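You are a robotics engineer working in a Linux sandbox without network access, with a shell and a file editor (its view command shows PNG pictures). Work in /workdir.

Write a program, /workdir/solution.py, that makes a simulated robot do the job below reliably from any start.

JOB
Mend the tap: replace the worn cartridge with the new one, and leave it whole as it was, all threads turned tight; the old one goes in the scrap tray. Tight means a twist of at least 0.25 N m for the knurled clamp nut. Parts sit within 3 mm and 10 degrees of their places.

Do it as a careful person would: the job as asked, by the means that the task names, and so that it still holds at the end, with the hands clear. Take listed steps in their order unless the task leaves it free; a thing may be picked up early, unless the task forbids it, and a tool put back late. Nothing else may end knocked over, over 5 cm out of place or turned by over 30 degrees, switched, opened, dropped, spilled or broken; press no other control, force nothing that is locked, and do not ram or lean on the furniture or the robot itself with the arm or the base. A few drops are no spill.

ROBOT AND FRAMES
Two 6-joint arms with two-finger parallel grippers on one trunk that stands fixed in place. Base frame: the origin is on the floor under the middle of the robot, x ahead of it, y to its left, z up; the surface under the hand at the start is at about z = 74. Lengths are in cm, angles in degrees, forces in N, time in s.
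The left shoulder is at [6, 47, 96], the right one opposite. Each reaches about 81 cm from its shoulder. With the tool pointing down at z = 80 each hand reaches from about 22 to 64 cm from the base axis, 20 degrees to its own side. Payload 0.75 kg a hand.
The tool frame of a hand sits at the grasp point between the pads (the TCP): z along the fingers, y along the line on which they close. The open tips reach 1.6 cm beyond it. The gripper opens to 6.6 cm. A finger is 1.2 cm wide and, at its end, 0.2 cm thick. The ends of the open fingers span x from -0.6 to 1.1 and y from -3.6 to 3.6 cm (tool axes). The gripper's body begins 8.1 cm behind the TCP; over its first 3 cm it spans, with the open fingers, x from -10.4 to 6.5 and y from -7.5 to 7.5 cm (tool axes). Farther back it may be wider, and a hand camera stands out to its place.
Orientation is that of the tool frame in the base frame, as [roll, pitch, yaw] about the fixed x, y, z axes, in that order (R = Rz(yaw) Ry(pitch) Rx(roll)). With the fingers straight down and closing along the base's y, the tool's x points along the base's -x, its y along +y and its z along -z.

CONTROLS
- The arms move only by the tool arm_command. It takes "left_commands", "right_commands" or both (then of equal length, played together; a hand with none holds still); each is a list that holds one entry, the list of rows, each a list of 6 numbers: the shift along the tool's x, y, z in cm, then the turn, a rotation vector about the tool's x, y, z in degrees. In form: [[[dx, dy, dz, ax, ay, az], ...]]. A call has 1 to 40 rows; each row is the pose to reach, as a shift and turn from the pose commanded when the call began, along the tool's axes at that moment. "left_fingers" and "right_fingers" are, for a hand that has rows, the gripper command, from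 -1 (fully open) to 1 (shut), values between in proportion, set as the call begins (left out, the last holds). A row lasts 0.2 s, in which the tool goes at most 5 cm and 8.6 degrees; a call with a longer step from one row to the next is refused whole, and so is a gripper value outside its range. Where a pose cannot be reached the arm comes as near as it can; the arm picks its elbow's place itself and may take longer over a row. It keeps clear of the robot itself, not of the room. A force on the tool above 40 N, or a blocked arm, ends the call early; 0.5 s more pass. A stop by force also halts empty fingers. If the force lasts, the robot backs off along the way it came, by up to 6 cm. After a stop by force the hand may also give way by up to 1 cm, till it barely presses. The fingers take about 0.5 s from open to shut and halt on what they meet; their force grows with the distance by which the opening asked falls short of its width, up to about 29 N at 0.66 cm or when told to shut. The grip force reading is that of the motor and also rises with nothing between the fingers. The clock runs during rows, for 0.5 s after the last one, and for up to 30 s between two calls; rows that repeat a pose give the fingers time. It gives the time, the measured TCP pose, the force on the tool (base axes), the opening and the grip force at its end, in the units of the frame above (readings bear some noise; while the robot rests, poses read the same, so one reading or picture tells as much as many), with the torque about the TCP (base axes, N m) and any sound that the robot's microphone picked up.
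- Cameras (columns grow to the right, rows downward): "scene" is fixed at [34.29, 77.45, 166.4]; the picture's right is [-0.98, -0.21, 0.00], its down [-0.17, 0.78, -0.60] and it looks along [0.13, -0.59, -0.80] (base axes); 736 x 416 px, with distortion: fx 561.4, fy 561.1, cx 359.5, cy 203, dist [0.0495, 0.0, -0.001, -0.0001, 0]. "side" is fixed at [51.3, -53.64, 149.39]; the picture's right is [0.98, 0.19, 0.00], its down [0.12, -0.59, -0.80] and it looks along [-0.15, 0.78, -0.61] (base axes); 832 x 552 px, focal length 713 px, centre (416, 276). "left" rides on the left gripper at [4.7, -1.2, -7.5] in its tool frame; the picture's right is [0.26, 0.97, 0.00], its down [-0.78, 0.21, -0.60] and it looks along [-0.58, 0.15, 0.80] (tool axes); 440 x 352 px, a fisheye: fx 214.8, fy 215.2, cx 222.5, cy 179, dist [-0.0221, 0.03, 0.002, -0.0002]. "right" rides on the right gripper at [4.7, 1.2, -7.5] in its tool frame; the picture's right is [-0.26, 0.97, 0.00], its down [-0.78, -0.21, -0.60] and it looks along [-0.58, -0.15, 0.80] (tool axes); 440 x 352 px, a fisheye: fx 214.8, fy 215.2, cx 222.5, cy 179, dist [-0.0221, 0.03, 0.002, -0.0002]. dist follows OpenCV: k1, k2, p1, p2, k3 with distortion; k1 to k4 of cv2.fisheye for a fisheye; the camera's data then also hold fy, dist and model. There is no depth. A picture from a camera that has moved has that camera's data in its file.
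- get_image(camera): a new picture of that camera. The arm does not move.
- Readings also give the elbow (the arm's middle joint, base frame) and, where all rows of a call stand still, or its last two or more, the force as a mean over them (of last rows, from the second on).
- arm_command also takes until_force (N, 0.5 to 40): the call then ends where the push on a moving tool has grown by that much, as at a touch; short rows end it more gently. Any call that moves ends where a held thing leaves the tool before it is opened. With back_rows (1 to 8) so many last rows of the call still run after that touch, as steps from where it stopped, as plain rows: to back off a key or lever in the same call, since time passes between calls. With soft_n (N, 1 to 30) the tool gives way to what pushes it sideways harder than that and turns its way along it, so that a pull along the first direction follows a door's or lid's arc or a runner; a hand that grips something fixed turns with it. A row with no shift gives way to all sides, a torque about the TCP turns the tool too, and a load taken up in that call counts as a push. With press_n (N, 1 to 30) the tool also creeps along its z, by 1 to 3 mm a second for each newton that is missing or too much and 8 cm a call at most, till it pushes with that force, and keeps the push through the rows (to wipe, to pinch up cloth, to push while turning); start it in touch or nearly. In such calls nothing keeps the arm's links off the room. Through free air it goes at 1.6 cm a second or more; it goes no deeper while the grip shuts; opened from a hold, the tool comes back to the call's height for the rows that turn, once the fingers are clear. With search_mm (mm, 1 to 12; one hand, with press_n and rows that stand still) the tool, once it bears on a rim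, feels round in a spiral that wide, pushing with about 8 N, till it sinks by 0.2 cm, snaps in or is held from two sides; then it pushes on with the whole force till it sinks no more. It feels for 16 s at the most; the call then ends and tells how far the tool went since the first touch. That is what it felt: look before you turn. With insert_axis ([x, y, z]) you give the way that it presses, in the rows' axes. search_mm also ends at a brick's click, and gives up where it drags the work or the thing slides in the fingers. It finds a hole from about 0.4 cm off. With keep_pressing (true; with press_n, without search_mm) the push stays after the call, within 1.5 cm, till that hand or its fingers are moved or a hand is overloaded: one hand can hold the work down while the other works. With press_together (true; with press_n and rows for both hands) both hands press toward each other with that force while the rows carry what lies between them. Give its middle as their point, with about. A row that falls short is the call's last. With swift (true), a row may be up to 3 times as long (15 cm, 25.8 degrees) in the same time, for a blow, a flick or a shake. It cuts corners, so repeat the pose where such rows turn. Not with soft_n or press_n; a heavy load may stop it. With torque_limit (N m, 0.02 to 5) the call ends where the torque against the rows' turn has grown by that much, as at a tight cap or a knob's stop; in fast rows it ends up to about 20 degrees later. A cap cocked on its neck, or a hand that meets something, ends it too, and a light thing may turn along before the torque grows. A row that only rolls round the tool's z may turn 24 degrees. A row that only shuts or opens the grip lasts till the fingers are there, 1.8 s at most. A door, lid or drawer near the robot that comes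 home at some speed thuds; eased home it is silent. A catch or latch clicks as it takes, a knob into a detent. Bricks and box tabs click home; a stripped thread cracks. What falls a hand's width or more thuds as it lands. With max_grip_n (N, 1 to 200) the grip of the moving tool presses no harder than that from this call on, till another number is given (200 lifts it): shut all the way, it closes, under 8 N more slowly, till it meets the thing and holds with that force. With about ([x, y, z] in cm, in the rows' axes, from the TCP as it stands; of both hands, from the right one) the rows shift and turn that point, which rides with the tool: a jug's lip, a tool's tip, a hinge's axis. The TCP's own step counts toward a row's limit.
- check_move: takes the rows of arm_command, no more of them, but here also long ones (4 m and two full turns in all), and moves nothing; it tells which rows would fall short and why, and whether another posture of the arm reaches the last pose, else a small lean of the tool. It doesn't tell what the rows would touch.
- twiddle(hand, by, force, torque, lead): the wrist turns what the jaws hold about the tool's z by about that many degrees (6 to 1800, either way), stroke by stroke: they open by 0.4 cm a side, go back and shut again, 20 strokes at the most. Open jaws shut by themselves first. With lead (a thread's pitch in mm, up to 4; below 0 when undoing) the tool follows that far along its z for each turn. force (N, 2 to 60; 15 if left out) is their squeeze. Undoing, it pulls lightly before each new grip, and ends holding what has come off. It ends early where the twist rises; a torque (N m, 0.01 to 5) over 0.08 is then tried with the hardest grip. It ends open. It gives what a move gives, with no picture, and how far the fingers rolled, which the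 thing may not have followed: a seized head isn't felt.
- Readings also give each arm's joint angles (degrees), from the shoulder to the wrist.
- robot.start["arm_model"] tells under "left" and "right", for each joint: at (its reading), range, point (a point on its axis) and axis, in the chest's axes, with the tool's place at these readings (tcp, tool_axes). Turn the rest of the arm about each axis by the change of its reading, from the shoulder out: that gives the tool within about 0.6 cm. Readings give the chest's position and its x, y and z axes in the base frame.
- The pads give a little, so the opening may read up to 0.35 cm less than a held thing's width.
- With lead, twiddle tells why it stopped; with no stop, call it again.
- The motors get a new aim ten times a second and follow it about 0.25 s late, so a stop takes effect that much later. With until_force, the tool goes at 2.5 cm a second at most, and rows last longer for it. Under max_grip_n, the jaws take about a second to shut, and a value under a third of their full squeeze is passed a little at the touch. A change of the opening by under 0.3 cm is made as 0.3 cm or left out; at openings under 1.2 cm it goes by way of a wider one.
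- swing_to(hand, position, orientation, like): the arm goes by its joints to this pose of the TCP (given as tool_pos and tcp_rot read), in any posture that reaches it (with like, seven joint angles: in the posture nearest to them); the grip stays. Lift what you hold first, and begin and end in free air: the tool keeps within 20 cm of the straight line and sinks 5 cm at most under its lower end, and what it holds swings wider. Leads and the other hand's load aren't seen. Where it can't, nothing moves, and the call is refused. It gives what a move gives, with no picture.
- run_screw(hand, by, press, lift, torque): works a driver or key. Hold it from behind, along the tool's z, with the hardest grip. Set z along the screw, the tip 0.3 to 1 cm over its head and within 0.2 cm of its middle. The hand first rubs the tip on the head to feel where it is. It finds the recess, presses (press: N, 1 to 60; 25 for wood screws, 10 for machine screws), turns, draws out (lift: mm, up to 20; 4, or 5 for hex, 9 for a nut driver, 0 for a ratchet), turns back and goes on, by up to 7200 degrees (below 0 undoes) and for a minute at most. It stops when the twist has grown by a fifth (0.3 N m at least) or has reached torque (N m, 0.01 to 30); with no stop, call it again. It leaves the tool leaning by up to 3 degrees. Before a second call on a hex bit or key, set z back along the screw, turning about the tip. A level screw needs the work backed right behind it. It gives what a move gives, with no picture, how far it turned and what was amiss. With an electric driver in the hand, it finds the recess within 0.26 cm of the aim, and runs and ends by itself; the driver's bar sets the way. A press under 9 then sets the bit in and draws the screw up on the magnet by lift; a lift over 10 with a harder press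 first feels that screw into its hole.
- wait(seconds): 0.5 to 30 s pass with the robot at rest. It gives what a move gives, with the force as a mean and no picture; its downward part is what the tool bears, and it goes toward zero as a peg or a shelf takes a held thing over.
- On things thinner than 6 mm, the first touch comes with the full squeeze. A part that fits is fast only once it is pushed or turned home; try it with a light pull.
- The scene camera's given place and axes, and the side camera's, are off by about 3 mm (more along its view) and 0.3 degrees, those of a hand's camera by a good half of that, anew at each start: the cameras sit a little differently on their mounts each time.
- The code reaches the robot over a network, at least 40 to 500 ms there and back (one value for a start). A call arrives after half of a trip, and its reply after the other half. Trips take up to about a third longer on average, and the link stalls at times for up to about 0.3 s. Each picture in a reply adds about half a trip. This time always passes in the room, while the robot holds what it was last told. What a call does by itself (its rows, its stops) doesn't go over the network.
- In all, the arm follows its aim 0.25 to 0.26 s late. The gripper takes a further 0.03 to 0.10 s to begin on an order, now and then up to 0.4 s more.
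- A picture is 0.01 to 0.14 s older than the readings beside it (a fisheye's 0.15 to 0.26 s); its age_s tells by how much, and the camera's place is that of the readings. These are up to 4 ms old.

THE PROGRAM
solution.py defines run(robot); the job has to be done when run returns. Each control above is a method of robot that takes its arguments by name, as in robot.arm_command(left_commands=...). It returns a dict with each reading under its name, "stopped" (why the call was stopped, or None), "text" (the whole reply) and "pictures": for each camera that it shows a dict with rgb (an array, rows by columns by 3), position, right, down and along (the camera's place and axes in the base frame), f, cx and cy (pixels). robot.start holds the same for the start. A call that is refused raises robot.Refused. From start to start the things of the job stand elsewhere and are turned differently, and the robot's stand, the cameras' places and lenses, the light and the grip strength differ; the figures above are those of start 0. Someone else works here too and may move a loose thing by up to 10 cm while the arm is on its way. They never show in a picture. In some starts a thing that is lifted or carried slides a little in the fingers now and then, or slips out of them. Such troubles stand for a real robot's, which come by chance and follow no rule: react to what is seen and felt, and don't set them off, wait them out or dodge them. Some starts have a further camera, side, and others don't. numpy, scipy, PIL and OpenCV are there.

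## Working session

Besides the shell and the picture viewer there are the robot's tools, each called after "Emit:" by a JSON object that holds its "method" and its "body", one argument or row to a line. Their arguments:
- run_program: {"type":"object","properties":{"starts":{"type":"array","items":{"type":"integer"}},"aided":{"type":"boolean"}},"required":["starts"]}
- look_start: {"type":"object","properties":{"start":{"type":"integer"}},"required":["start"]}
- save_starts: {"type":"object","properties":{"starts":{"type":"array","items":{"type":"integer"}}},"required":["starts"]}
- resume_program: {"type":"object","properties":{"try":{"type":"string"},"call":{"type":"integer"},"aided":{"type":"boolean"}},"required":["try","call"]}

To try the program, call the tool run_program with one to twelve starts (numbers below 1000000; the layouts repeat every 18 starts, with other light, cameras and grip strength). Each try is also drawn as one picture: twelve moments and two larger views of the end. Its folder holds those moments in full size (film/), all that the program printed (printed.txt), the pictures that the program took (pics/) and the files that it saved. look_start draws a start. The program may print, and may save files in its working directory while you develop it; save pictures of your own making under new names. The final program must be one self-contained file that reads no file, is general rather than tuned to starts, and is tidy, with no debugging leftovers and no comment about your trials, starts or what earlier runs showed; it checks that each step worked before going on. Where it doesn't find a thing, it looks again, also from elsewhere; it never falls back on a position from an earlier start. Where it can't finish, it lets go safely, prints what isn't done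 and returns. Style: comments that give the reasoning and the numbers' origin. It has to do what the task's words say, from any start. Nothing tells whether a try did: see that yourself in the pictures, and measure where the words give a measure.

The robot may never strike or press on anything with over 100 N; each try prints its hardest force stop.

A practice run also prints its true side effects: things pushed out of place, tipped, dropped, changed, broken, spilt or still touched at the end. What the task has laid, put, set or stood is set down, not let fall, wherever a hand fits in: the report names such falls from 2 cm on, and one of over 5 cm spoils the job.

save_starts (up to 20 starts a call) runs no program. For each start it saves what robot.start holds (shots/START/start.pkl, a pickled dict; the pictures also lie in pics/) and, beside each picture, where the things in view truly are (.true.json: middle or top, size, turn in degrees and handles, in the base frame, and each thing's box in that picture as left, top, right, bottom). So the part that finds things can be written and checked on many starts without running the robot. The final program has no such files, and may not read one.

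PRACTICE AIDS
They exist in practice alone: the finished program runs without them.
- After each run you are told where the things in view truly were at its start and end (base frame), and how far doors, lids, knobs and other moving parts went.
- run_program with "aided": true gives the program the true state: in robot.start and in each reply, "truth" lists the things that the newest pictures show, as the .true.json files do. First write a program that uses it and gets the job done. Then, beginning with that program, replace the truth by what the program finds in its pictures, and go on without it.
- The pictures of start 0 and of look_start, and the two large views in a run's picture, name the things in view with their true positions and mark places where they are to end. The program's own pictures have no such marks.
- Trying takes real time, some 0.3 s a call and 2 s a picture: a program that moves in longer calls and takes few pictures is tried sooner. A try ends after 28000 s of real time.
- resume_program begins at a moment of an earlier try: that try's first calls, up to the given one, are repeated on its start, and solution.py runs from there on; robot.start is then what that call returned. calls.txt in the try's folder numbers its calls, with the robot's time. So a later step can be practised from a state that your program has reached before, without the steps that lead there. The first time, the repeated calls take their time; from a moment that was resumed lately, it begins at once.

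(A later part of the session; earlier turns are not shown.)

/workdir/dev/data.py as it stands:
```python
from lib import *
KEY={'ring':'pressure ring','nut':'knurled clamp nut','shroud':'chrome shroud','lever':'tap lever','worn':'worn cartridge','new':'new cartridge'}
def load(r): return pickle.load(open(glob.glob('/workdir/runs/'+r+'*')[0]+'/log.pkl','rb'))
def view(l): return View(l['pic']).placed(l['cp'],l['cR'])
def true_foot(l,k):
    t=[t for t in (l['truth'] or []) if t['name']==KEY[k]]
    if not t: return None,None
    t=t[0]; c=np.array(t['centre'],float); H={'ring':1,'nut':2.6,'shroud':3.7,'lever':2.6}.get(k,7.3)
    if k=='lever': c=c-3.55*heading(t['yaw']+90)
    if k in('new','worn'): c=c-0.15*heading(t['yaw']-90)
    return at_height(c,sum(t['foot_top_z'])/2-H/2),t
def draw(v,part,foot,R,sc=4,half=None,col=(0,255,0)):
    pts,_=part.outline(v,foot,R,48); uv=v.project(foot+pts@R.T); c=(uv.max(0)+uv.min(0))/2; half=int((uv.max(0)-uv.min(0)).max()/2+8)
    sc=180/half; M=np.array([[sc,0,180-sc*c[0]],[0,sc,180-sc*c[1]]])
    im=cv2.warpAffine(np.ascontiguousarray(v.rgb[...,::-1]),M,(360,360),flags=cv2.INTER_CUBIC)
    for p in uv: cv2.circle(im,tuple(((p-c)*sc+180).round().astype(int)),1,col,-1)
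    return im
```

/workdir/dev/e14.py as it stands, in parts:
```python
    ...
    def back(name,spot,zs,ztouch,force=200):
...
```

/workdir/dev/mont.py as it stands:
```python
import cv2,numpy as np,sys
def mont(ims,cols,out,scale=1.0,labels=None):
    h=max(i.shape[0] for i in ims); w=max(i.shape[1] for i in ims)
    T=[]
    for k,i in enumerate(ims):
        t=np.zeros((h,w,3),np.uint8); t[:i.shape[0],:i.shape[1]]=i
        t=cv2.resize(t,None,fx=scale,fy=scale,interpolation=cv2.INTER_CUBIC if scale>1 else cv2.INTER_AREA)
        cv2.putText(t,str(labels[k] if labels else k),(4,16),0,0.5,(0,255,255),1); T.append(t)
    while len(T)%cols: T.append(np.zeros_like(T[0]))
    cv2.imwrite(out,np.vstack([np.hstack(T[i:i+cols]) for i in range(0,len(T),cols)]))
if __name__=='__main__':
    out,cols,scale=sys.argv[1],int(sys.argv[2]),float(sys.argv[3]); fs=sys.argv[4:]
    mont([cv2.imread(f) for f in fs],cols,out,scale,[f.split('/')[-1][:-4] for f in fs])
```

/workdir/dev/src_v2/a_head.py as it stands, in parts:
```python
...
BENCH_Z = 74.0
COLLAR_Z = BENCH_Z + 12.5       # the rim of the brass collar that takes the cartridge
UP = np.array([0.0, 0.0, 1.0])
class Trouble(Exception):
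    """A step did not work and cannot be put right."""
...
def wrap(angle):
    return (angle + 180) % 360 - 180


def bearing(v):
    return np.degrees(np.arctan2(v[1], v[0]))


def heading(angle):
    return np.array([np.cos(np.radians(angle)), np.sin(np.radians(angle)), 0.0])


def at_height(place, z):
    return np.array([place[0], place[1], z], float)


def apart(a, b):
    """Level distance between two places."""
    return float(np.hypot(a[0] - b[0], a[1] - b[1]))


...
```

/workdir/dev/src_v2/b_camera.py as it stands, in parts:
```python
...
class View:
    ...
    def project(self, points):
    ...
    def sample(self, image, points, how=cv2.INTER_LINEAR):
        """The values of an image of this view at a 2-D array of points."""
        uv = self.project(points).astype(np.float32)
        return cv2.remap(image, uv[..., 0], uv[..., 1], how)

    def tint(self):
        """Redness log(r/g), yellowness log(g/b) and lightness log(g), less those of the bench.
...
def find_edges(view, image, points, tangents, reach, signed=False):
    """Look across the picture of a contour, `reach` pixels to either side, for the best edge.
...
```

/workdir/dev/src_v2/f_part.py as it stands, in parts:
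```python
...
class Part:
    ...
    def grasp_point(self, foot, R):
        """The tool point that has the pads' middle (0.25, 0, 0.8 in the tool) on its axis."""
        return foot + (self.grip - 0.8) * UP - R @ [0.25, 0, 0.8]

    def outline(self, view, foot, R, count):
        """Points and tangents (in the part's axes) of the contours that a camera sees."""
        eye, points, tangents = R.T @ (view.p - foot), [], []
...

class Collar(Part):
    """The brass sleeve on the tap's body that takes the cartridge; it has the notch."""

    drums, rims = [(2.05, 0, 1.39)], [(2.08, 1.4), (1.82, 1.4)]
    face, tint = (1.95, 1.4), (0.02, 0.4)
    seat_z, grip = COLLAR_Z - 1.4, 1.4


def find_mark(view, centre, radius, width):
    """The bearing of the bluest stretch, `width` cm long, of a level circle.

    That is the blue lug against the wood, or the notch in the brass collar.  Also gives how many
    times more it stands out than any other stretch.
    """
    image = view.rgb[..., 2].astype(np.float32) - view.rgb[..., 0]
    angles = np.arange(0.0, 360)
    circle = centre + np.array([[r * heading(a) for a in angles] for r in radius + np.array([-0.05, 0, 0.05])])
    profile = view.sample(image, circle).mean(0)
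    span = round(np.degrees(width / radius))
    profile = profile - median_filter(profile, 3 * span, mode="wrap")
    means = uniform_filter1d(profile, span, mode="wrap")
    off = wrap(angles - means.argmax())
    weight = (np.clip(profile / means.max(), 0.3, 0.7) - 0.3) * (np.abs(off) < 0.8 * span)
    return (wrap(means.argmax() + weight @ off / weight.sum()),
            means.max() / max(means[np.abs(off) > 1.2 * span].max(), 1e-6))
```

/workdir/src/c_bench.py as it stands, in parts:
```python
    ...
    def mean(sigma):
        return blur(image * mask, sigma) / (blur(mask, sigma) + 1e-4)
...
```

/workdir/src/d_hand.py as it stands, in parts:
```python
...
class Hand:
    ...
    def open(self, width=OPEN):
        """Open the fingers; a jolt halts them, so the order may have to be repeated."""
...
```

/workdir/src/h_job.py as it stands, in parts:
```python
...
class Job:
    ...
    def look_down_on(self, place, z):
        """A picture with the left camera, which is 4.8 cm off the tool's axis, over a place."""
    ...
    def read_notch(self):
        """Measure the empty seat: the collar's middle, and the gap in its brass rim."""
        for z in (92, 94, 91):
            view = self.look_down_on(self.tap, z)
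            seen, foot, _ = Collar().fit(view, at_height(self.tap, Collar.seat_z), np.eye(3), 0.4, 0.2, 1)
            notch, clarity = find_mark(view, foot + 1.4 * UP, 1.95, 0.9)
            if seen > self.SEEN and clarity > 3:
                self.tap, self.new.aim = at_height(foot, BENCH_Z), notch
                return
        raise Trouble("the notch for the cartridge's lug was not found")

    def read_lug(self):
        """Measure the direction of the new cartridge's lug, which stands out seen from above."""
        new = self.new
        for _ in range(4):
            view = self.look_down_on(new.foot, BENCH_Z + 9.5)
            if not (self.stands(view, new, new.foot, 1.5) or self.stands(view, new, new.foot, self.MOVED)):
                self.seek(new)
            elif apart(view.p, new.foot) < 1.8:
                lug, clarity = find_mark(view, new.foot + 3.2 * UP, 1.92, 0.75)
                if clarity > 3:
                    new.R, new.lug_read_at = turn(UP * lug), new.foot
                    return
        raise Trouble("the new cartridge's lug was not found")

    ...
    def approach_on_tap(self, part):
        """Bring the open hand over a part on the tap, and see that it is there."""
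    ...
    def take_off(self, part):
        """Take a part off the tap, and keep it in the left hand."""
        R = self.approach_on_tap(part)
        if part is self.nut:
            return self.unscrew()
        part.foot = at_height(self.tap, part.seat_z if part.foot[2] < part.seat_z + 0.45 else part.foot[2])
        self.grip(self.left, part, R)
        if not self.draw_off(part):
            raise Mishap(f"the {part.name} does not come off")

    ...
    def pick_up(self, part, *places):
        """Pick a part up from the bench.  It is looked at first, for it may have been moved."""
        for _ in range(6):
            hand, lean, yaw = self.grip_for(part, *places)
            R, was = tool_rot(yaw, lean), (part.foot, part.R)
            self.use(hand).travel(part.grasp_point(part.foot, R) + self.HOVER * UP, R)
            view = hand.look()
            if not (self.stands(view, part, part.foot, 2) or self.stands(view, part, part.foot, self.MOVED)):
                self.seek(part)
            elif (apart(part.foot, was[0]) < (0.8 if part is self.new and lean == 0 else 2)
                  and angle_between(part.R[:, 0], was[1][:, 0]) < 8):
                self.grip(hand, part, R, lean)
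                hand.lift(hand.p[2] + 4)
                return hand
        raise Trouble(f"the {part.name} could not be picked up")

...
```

View /workdir/v/a.png

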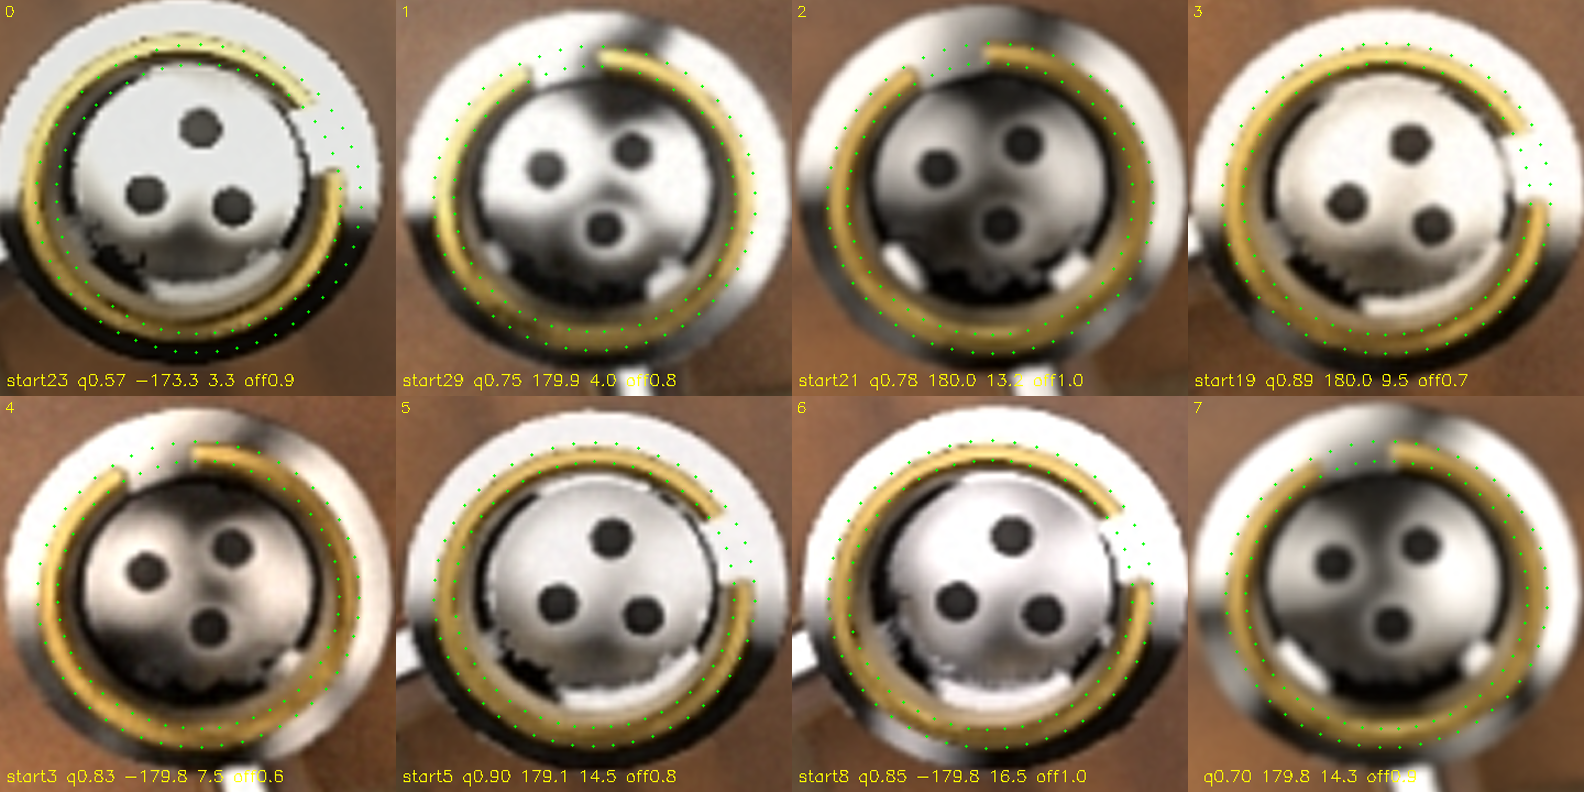

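View /workdir/start0/pics/000_scene.png

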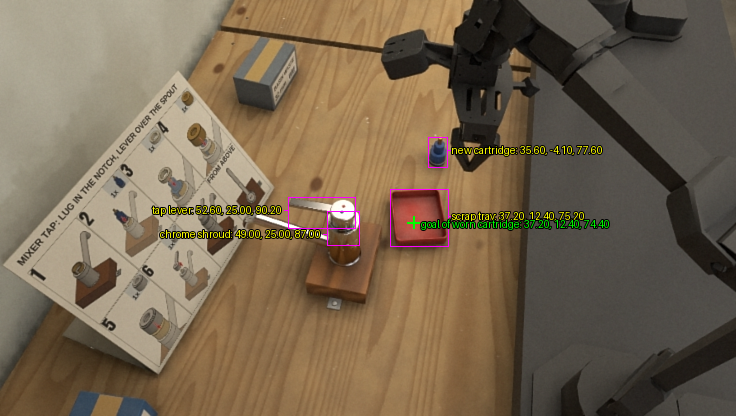

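```bash
cd /workdir/dev && cat lib.py && cat > t21.py <<'E'
from data import *
def find_collar(view, centre):
    yellow = view.rgb[..., 0].astype(float) - view.rgb[..., 2]
    out = np.array([heading(a) for a in range(0, 360, 5)])
    x = np.array([centre[0], centre[1], 2.08])
    def rim(x): return at_height(x, COLLAR_Z) + x[2]*out
    for reach in (10, 5, 3):
        edges, normals, steep = find_edges(view, yellow, rim(x), np.cross(UP, out), reach, signed=True)
        w=np.clip(steep/6-0.3,0,1)
        off=lambda x: ((view.project(rim(x)) - edges) * normals).sum(1)
        x = least_squares(lambda x: np.r_[w*off(x), 5*(x[2]-2.08)], x, loss="cauchy", f_scale=0.5).x
    return x, np.mean(w*(np.abs(off(x))<0.7))
if __name__=='__main__':
  ims=[]
  for r in ('026_start23','026_start29','026_start21','026_start19','025_start3','025_start5','025_start8','024'):
    print('==',r); L=load(r); ref=None
    for l in L:
        yaw=bearing(l['R'][:,1])-90
        for n,foot,R,a,h,t,q,f,Q in l.get('fits',[]):
            if f[2]>82 and a<=0.4 and l['width']>6:
                if ref is None: ref=foot.copy(); print('  survey',ref[:2].round(2))
                print('  %-18s %-14s yaw %4.0f camz %.1f q %.2f d %s z %.2f sc %.2f'%(l['tag'],n,yaw,l['cp'][2],q,(f-ref)[:2].round(2),f[2],l['score']))
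                if n=='Collar':
                    v=view(l); x,s=find_collar(v,ref); m=find_mark(v,at_height(x,COLLAR_Z),x[2]-0.13,0.9)
                    print('       new collar d',(x-ref)[:2].round(2),'r %.2f s %.2f'%(x[2],s),'mark %.1f %.1f'%m)
E
python3 t21.py
```

```text
import glob,pickle,json,time,sys
exec(''.join(open(f).read() for f in sorted(glob.glob('/workdir/src/*.py'))))
np.set_printoptions(precision=2, suppress=True, linewidth=160)
from mont import mont
def start(s): return pickle.load(open(f'/workdir/shots/{s}/start.pkl','rb'))
def truth(s):
    o={}
    for f in glob.glob(f'/workdir/shots/{s}/pics/*.true.json'):
        for t in json.load(open(f))['things']: o[t['name']]=t
    return o
== 026_start23
  survey [49.07 15.04]
  take_off lever     Lever          yaw   -0 camz 101.7 q 0.81 d [0.02 0.04] z 88.84 sc 0.98
  take_off shroud    Shroud         yaw   53 camz 100.0 q 0.77 d [-0.03  0.  ] z 85.15 sc 0.97
  take_off clamp     Nut            yaw   53 camz 100.2 q 0.80 d [-0.01  0.01] z 85.54 sc 0.96
  take_off pressure  Ring           yaw   53 camz 100.9 q 0.65 d [-0.08  0.04] z 86.75 sc 0.95
  take_off worn      WornCartridge  yaw   53 camz 101.1 q 0.76 d [-0.08  0.08] z 83.73 sc 0.96
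  read_notch         Collar         yaw   53 camz 100.3 q 0.57 d [-0.16  0.27] z 85.09 sc 0.95
       new collar d [-0.03  0.05] r 2.07 s 0.93 mark -179.1 4.6
  check_seat new     NewCartridge   yaw   52 camz 100.2 q 0.77 d [-0.07  0.14] z 83.62 sc 0.95
  check_seat pressure Ring           yaw   54 camz 100.7 q 0.74 d [-0.12  0.17] z 86.61 sc 0.96
  check_seat clamp   Nut            yaw   54 camz 100.1 q 0.80 d [-0.03  0.12] z 86.05 sc 0.96
  check_seat clamp   Nut            yaw -243 camz 101.0 q 0.80 d [-0.05  0.07] z 85.41 sc 0.93
  check_seat shroud  Shroud         yaw   50 camz 98.5 q 0.75 d [-0.04  0.12] z 85.06 sc 0.97
  check_seat lever   Lever          yaw    1 camz 102.2 q 0.86 d [-0.02  0.09] z 88.75 sc 0.98
== 026_start29
  survey [49.14 25.23]
  take_off lever     Lever          yaw   -1 camz 102.1 q 0.77 d [0.01 0.03] z 88.80 sc 0.94
  take_off shroud    Shroud         yaw   63 camz 99.7 q 0.73 d [0.01 0.03] z 85.11 sc 0.93
  take_off clamp     Nut            yaw   63 camz 99.8 q 0.76 d [-0.    0.02] z 85.58 sc 0.92
  take_off pressure  Ring           yaw   64 camz 100.6 q 0.74 d [-0.12 -0.01] z 86.75 sc 0.92
  take_off worn      WornCartridge  yaw   63 camz 100.8 q 0.82 d [-0.05 -0.02] z 83.54 sc 0.92
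  read_notch         Collar         yaw  -26 camz 100.3 q 0.75 d [0.03 0.04] z 85.13 sc 0.89
       new collar d [0.04 0.03] r 2.08 s 0.93 mark 179.6 4.1
  check_seat new     NewCartridge   yaw   63 camz 100.3 q 0.70 d [-0.01  0.05] z 83.39 sc 0.91
  check_seat pressure Ring           yaw   64 camz 100.1 q 0.70 d [-0.14  0.01] z 86.80 sc 0.92
  check_seat clamp   Nut            yaw   64 camz 99.6 q 0.84 d [0.   0.06] z 86.19 sc 0.92
  check_seat clamp   Nut            yaw -238 camz 100.9 q 0.80 d [0.03 0.05] z 85.60 sc 0.92
  check_seat shroud  Shroud         yaw   64 camz 98.5 q 0.70 d [0.03 0.11] z 85.08 sc 0.92
  check_seat lever   Lever          yaw   -0 camz 102.1 q 0.76 d [0.04 0.03] z 88.81 sc 0.94
== 026_start21
  survey [49.17 20.04]
  take_off lever     Lever          yaw   -1 camz 101.7 q 0.80 d [0.02 0.04] z 88.81 sc 0.96
  take_off shroud    Shroud         yaw   60 camz 99.7 q 0.74 d [0.   0.04] z 85.05 sc 0.93
  take_off clamp     Nut            yaw   60 camz 99.6 q 0.68 d [0.   0.05] z 85.42 sc 0.95
  take_off pressure  Ring           yaw   61 camz 100.4 q 0.75 d [-0.08  0.01] z 86.65 sc 0.94
  take_off worn      WornCartridge  yaw   60 camz 100.5 q 0.82 d [-0.08  0.04] z 83.49 sc 0.94
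  read_notch         Collar         yaw  -31 camz 99.5 q 0.78 d [ 0.04 -0.08] z 85.07 sc 0.95
       new collar d [ 0.03 -0.08] r 2.06 s 0.94 mark 179.9 15.0
  check_seat new     NewCartridge   yaw   57 camz 100.4 q 0.72 d [ 0.   -0.08] z 83.49 sc 0.93
  check_seat pressure Ring           yaw   57 camz 99.6 q 0.66 d [0.06 0.01] z 86.77 sc 0.93
  check_seat clamp   Nut            yaw   58 camz 100.1 q 0.74 d [-0.01  0.08] z 86.10 sc 0.95
  check_seat clamp   Nut            yaw -257 camz 101.1 q 0.73 d [-0.01  0.01] z 85.58 sc 0.94
  check_seat shroud  Shroud         yaw   58 camz 98.4 q 0.70 d [0.05 0.02] z 85.21 sc 0.93
  check_seat lever   Lever          yaw   -1 camz 101.8 q 0.91 d [-0.01 -0.03] z 88.95 sc 0.96
== 026_start19
  survey [54.12 20.17]
  take_off lever     Lever          yaw   -1 camz 102.3 q 0.77 d [0.02 0.04] z 88.89 sc 0.96
  take_off shroud    Shroud         yaw   60 camz 99.9 q 0.75 d [-0.02  0.06] z 85.15 sc 0.91
  take_off clamp     Nut            yaw   61 camz 100.1 q 0.67 d [-0.01  0.08] z 85.57 sc 0.91
  take_off pressure  Ring           yaw   60 camz 100.3 q 0.77 d [-0.12  0.07] z 86.72 sc 0.91
  take_off worn      WornCartridge  yaw   60 camz 100.8 q 0.82 d [-0.06  0.08] z 83.49 sc 0.91
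  read_notch         Collar         yaw   61 camz 100.2 q 0.89 d [-0.02  0.06] z 85.11 sc 0.90
       new collar d [-0.01  0.09] r 2.07 s 0.93 mark -179.2 9.7
  check_seat new     NewCartridge   yaw   61 camz 100.2 q 0.74 d [0.06 0.05] z 83.39 sc 0.91
  check_seat pressure Ring           yaw   61 camz 100.3 q 0.72 d [-0.03  0.  ] z 86.70 sc 0.92
  check_seat clamp   Nut            yaw   61 camz 99.9 q 0.77 d [-0.01  0.11] z 86.05 sc 0.91
  check_seat clamp   Nut            yaw -242 camz 100.9 q 0.80 d [-0.02  0.  ] z 85.54 sc 0.92
  check_seat shroud  Shroud         yaw   62 camz 98.5 q 0.67 d [0.   0.11] z 85.07 sc 0.91
  check_seat lever   Lever          yaw   -0 camz 101.9 q 0.84 d [0.04 0.07] z 88.66 sc 0.95
== 025_start3
  survey [49.23 20.91]
  take_off lever     Lever          yaw   -0 camz 102.6 q 0.82 d [-0.    0.03] z 88.79 sc 0.93
  take_off shroud    Shroud         yaw   61 camz 99.7 q 0.75 d [-0.01  0.09] z 85.11 sc 0.87
  take_off clamp     Nut            yaw   61 camz 99.7 q 0.74 d [-0.03  0.05] z 85.62 sc 0.88
  take_off pressure  Ring           yaw   61 camz 100.3 q 0.73 d [-0.09  0.11] z 86.72 sc 0.88
  take_off worn      WornCartridge  yaw   61 camz 100.5 q 0.86 d [-0.06  0.06] z 83.57 sc 0.87
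  read_notch         Collar         yaw  -31 camz 100.1 q 0.83 d [-0.   -0.04] z 85.11 sc 0.89
       new collar d [ 0.02 -0.04] r 2.07 s 0.94 mark -179.9 7.3
== 025_start5
  survey [49.05 15.07]
  take_off lever     Lever          yaw   -0 camz 102.5 q 0.84 d [0.02 0.03] z 88.85 sc 0.96
  take_off shroud    Shroud         yaw   53 camz 100.4 q 0.72 d [-0.02  0.02] z 85.07 sc 0.94
  take_off clamp     Nut            yaw   53 camz 100.2 q 0.72 d [-0.03  0.02] z 85.46 sc 0.92
  take_off pressure  Ring           yaw   53 camz 101.1 q 0.78 d [-0.07 -0.  ] z 86.65 sc 0.93
  take_off worn      WornCartridge  yaw   53 camz 101.3 q 0.87 d [-0.08  0.04] z 83.47 sc 0.93
  read_notch         Collar         yaw   53 camz 100.5 q 0.90 d [-0.04  0.07] z 85.06 sc 0.92
       new collar d [-0.02  0.1 ] r 2.06 s 0.93 mark -179.5 12.3
== 025_start8
  survey [49.7  16.05]
  take_off lever     Lever          yaw   -0 camz 101.6 q 0.83 d [0.01 0.01] z 88.78 sc 0.97
  take_off shroud    Shroud         yaw   55 camz 99.6 q 0.79 d [-0.01  0.04] z 85.14 sc 0.93
  take_off clamp     Nut            yaw   55 camz 99.6 q 0.68 d [-0.01  0.04] z 85.58 sc 0.93
  take_off pressure  Ring           yaw   55 camz 100.3 q 0.78 d [-0.1   0.04] z 86.74 sc 0.93
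  take_off worn      WornCartridge  yaw   54 camz 100.5 q 0.82 d [-0.04  0.04] z 83.58 sc 0.93
  read_notch         Collar         yaw   54 camz 100.0 q 0.85 d [-0.01  0.01] z 85.10 sc 0.94
       new collar d [-0.01  0.03] r 2.06 s 0.90 mark -179.0 14.7
  check_seat new     NewCartridge   yaw   55 camz 100.0 q 0.79 d [0.   0.02] z 83.46 sc 0.93
  check_seat pressure Ring           yaw   55 camz 99.5 q 0.70 d [ 0.06 -0.05] z 86.75 sc 0.93
  check_seat clamp   Nut            yaw   55 camz 99.5 q 0.79 d [-0.01  0.05] z 86.13 sc 0.93
  check_seat clamp   Nut            yaw -112 camz 100.6 q 0.81 d [ 0.04 -0.06] z 85.53 sc 0.95
  check_seat shroud  Shroud         yaw   54 camz 98.1 q 0.82 d [-0.    0.07] z 85.08 sc 0.93
  check_seat lever   Lever          yaw    0 camz 101.5 q 0.82 d [0.02 0.03] z 88.70 sc 0.97
== 024
  survey [48.51 24.25]
  take_off lever     Lever          yaw   -0 camz 102.9 q 0.78 d [0.04 0.04] z 88.75 sc 0.98
  take_off shroud    Shroud         yaw   64 camz 99.6 q 0.71 d [-0.01  0.09] z 84.97 sc 0.93
  take_off clamp     Nut            yaw   63 camz 99.6 q 0.73 d [-0.04  0.03] z 85.51 sc 0.92
  take_off pressure  Ring           yaw   64 camz 100.4 q 0.74 d [-0.13  0.06] z 86.69 sc 0.93
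  take_off worn      WornCartridge  yaw   63 camz 100.6 q 0.75 d [-0.06  0.04] z 83.47 sc 0.92
  read_notch         Collar         yaw  -27 camz 100.4 q 0.70 d [ 0.04 -0.03] z 85.06 sc 0.96
       new collar d [ 0.04 -0.02] r 2.06 s 0.93 mark 180.0 15.3
  check_seat new     NewCartridge   yaw   60 camz 99.9 q 0.73 d [ 0.04 -0.03] z 83.43 sc 0.93
  check_seat pressure Ring           yaw   61 camz 100.1 q 0.75 d [-0.13  0.03] z 86.70 sc 0.92
  check_seat clamp   Nut            yaw   62 camz 100.1 q 0.71 d [0.04 0.09] z 86.05 sc 0.92
  check_seat clamp   Nut            yaw  -72 camz 100.4 q 0.71 d [ 0.04 -0.06] z 85.54 sc 0.96
  check_seat shroud  Shroud         yaw   62 camz 98.6 q 0.69 d [-0.01  0.09] z 85.00 sc 0.92
  check_seat lever   Lever          yaw   -0 camz 103.0 q 0.86 d [0.05 0.04] z 88.88 sc 0.98
```

```bash
cd /workdir/dev && cat > t22.py <<'E'
from data import *
from t21 import find_collar
def mark2(view, centre, radius, width, image):
    angles = np.arange(0.0, 360)
    circle = centre + np.array([[r * heading(a) for a in angles] for r in radius + np.array([-0.05, 0, 0.05])])
    profile = view.sample(image, circle).mean(0)
    span = round(np.degrees(width / radius))
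    profile = profile - median_filter(profile, 3 * span, mode="wrap")
    means = uniform_filter1d(profile, span, mode="wrap")
    off = wrap(angles - means.argmax())
    weight = (np.clip(profile / means.max(), 0.3, 0.7) - 0.3) * (np.abs(off) < 0.8 * span)
    return (wrap(means.argmax() + weight @ off / weight.sum()),
            means.max() / max(means[np.abs(off) > 1.2 * span].max(), 1e-6))
for r in ('026_start23','026_start29','026_start21','026_start19','025_start3','025_start5','025_start8','024'):
    for l in load(r):
        if not l['tag'].startswith(('read_notch','read_lug')): continue
        v=view(l); f=l['fits'][-1][7]; rgb=v.rgb.astype(np.float32)
        if 'notch' in l['tag']: x,s=find_collar(v,f); a=(at_height(x,COLLAR_Z),1.94,0.9); t=180
        else: a=(f+3.2*UP,1.92,0.75); tt=true_foot(l,'new')[1]; t=wrap(tt['yaw']-90) if tt else 0
        print(r,l['tag'],'true',t,' | '.join('%.1f %.1f'%mark2(v,*a,im) for im in (rgb[...,2]-rgb[...,0],(rgb[...,2]-rgb[...,0])/(rgb[...,2]+rgb[...,0]+20),-v.tint()[...,1].copy())))
E
python3 t22.py
```

```text
026_start23 read_notch  true 180 -179.0 4.6 | -178.7 26.5 | -179.0 35.6
026_start23 read_lug  true -43.0 -43.6 53.5 | -43.5 44.6 | -43.5 34.0
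026_start29 read_notch  true 180 179.6 4.1 | -179.9 23.2 | -179.7 17.9
026_start29 read_lug  true 148.0 148.3 71.6 | 148.2 49.8 | 148.1 48.4
026_start21 read_notch  true 180 179.9 14.1 | 179.2 32.1 | 179.3 20.9
026_start21 read_lug  true -86.0 -86.5 67.2 | -86.5 89.4 | -86.5 118.5
026_start19 read_notch  true 180 -179.2 9.7 | -179.1 60.6 | -179.1 21.0
026_start19 read_lug  true 158.0 157.8 22.1 | 157.6 65.8 | 157.6 48.6
025_start3 read_notch  true 180 -179.9 7.2 | 179.7 21.0 | 179.8 12.8
025_start5 read_notch  true 180 -179.6 11.8 | -179.7 50.5 | -179.7 36.2
025_start8 read_notch  true 180 -179.0 15.2 | -179.2 36.4 | -179.3 13.1
025_start8 read_lug  true 156.0 156.0 60.5 | 156.0 98.7 | 156.0 60.9
024 read_notch  true 180 180.0 14.3 | 179.7 18.2 | 179.9 10.5
024 read_lug  true -54.0 -54.4 56.5 | -54.4 54.4 | -54.4 54.4
```

```bash
cd /workdir && ls runs/026_start21; grep -n -B8 -A14 "slipped" runs/026_start21/printed.txt | cut -c1-220; grep -n "left the" runs/026_start21/calls.txt | head
```

```text
calls.pkl
calls.txt
film
film.png
log.pkl
pics
printed.txt
solution.py
120-> check_seat pressure ring n 296 t 594 wall 829
121-    fit 41 pressure q 0.66 [49.23 20.05 86.77] d [0.02 0.09 0.59] tilt 0.1 yaw 0.8 T [49.1, 19.9] y-92 t0 z86.6
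122-> pick_up clamp nut n 298 t 596 wall 832
123-    fit 42 clamp nu q 0.97 [33.78 31.38 73.97] d [-0.01 -0.01 -0.03] tilt 0.2 yaw -157.6 T [33.5, 31.5] y-90 t0 z74.0
124-    fit 43 clamp nu q 0.92 [33.83 31.47 74.02] d [0.05 0.09 0.05] tilt 0.3 yaw -157.6 T [33.5, 31.5] y-90 t0 z74.0
125-    grip left 0 calls 8 w 4.91 j6 -3 held [0.21 0.03 2.11] F [1.  0.8 2.8]
126-> put_on clamp nut n 311 t 617 wall 853
127-   STOP 312 stopped in row 7 (left hand): the held thing left the tool
128:the clamp nut slipped; trying again
129-> recover clamp nut n 312 t 620 wall 855
130-> pick_up clamp nut n 314 t 623 wall 858
131-    fit 44 clamp nu q 0.00 [33.16 33.68 74.01] d [0.36 2.04 0.01] tilt 0.0 yaw -157.6 T [33.6, 35.0] y-89 t0 z74.0
132-    fit 44 clamp nu q 0.79 [33.94 34.89 73.97] d [ 1.14  3.26 -0.03] tilt 0.2 yaw -157.6 T [33.6, 35.0] y-89 t0 z74.0
133-    fit 45 clamp nu q 0.84 [33.92 34.88 73.98] d [-0.02 -0.01 -0.02] tilt 0.1 yaw -157.6 T [33.6, 35.0] y-89 t0 z74.0
134-      look 46 left score 0.65 [ 0.34 -0.24 -0.13] [ 2.54  0.16 -4.31]
135-    fit 46 clamp nu q 0.91 [33.96 35.01 74.04] d [0.04 0.13 0.07] tilt 0.1 yaw -157.6 T [33.6, 35.0] y-89 t0 z74.0
136-    grip left 0 calls 7 w 4.86 j6 -4 held [0.16 0.03 2.14] F [-0.5 -0.9  4.2]
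137-> put_on clamp nut n 328 t 644 wall 881
138-    fit 47 clamp nu q 0.94 [49.53 20.47 92.98] d [-0.02 -0.05  0.13] tilt 2.8 yaw -72.5 T [49.3, 20.3] y-5 t3 z92.8
139-    fit 47 clamp nu q 0.95 [49.53 20.46 92.99] d [-0.03 -0.06  0.15] tilt 2.9 yaw -72.5 T [49.3, 20.3] y-5 t3 z92.8
140-    press 4   4s d [ 0.09  0.04 -1.59] F [-1.9  1.6  9.4] | anchored d [-0.04  0.05 -0.27] F [ 1.6 -0.9 -1.7] foot [49.22 20.2  86.08] w 4.86
141-> check_seat clamp nut n 339 t 665 wall 918
142-    fit 48 clamp nu q 0.74 [49.16 20.12 86.1 ] d [-0.04  0.16  0.02] tilt 0.7 yaw -75.0 T [49.0, 20.0] y-9 t0 z86.1
```

```bash
cd /workdir && cp -r src dev/src_v3 && python3 - <<'E'
import re
p='src/f_part.py'; s=open(p).read()
a=s.index('class Collar(Part):'); b=s.index('def find_mark')
s=s[:a]+'''def find_collar(view, near):
    """The middle of the empty seat's brass rim, and the share of its outline that was seen.

    Only its outer edge (radius 2.07), where chrome turns yellow, is free of walls and shadows.
    """
    yellow = view.rgb[..., 0].astype(np.float32) - view.rgb[..., 2]
    outward = np.array([heading(a) for a in range(0, 360, 5)])

    def rim(xy):
        return at_height(xy, COLLAR_Z) + 2.07 * outward

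    def off(xy):
        return ((view.project(rim(xy)) - edges) * normals).sum(1)
    middle = near[:2]
    for reach in (10, 5, 3):
        edges, normals, steep = find_edges(view, yellow, rim(middle), np.cross(UP, outward), reach, signed=True)
        weight = np.clip(steep / 6 - 0.3, 0, 1)
        middle = least_squares(lambda xy: weight * off(xy), middle, loss="cauchy", f_scale=0.5).x
    return at_height(middle, COLLAR_Z), np.mean(weight * (np.abs(off(middle)) < 1))


'''+s[b:]
s=s.replace('''    image = view.rgb[..., 2].astype(np.float32) - view.rgb[..., 0]
    angles''','''    red, _, blue = np.moveaxis(view.rgb.astype(np.float32), 2, 0)
    image = (blue - red) / (blue + red + 20)
    angles''')
s=s.replace('''        """The tool point that has the pads' middle (0.25, 0, 0.8 in the tool) on its axis."""
        return foot + (self.grip - 0.8) * UP - R @ [0.25, 0, 0.8]''','''        """The tool point that has the pads' middle (0.25, 0, 0.8 in the tool) on its axis.

        A leaning fingertip reaches lower with its corner, so it is held that much higher.
        """
        return foot + (self.grip - 0.8 + 0.4 * apart(R[:, 2], (0, 0))) * UP - R @ [0.25, 0, 0.8]''')
open(p,'w').write(s)
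p='src/h_job.py'; s=open(p).read()
a=s.index('        """Measure the empty seat: the collar'); b=s.index('    def read_lug')
s=s[:a]+'''        """Measure the direction of the gap in the empty seat's brass rim."""
        for z in (92, 94, 91):
            view = self.look_down_on(self.tap, z)
            middle, seen = find_collar(view, self.tap)
            notch, clarity = find_mark(view, middle, 1.94, 0.9)
            if seen > self.SEEN and clarity > 5:
                self.new.aim = notch
                return
        raise Trouble("the notch for the cartridge's lug was not found")

'''+s[b:]
s=s.replace('''        R = self.approach_on_tap(part)
        if part is self.nut:
''','''        R = self.approach_on_tap(part)
        # These two sit true on the axis, and are seen from the pose that will put the parts back.
        if part in (self.shroud, self.nut) and self.new.aim is None:
            self.tap = at_height(0.3 * self.tap + 0.7 * part.foot, BENCH_Z)
        if part is self.nut:
''')
s=s.replace("if clarity > 3:","if clarity > 5:")
s=s.replace('''        for _ in range(4):
            try:
                return step(part)''','''        for _ in range(6):
            try:
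                return step(part)''')
open(p,'w').write(s)
E
cd dev && cat > t23.py <<'E'
from data import *
for r in ('026_start23','026_start29','026_start21','026_start19','025_start3','025_start5','025_start8','024'):
    for l in load(r):
        if l['tag'].startswith('read_notch'):
            v=view(l); f=l['fits'][-1][1]
            for d in ([0,0,0],[.25,0,0],[-.2,.2,0]):
                m,s=find_collar(v,f+d); print(r,m-f,'%.2f'%s,'%.1f %.1f'%find_mark(v,m,1.94,.9))
E
python3 t23.py; ./mk.sh hook.py hook2.py
```

```text
026_start23 [-0.03  0.05  1.4 ] 0.93 -178.7 26.8
026_start23 [-0.03  0.05  1.4 ] 0.93 -178.7 26.5
026_start23 [-0.03  0.05  1.4 ] 0.93 -178.7 27.2
026_start29 [0.04 0.03 1.4 ] 0.93 -179.9 23.3
026_start29 [0.04 0.03 1.4 ] 0.93 -179.9 22.9
026_start29 [0.04 0.03 1.4 ] 0.93 -179.9 22.7
026_start21 [ 0.02 -0.08  1.4 ] 0.94 179.3 34.4
026_start21 [ 0.02 -0.08  1.4 ] 0.94 179.3 33.6
026_start21 [ 0.02 -0.08  1.4 ] 0.94 179.3 32.9
026_start19 [-0.01  0.09  1.4 ] 0.93 -179.0 60.5
026_start19 [-0.01  0.09  1.4 ] 0.93 -179.0 59.9
026_start19 [-0.01  0.09  1.4 ] 0.93 -179.0 60.1
025_start3 [ 0.02 -0.04  1.4 ] 0.94 179.7 21.9
025_start3 [ 0.02 -0.04  1.4 ] 0.94 179.8 22.0
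025_start3 [ 0.02 -0.04  1.4 ] 0.94 179.7 22.6
025_start5 [-0.02  0.1   1.4 ] 0.93 -179.6 50.5
025_start5 [-0.02  0.1   1.4 ] 0.93 -179.6 49.7
025_start5 [-0.02  0.1   1.4 ] 0.93 -179.6 50.3
025_start8 [-0.01  0.03  1.4 ] 0.93 -179.1 38.1
025_start8 [-0.01  0.03  1.4 ] 0.93 -179.2 37.2
025_start8 [-0.    0.03  1.4 ] 0.93 -179.1 37.0
024 [ 0.04 -0.02  1.4 ] 0.93 179.7 19.0
024 [ 0.04 -0.02  1.4 ] 0.93 179.7 19.3
024 [ 0.04 -0.02  1.4 ] 0.93 179.7 19.5
1640 ../solution.py
```

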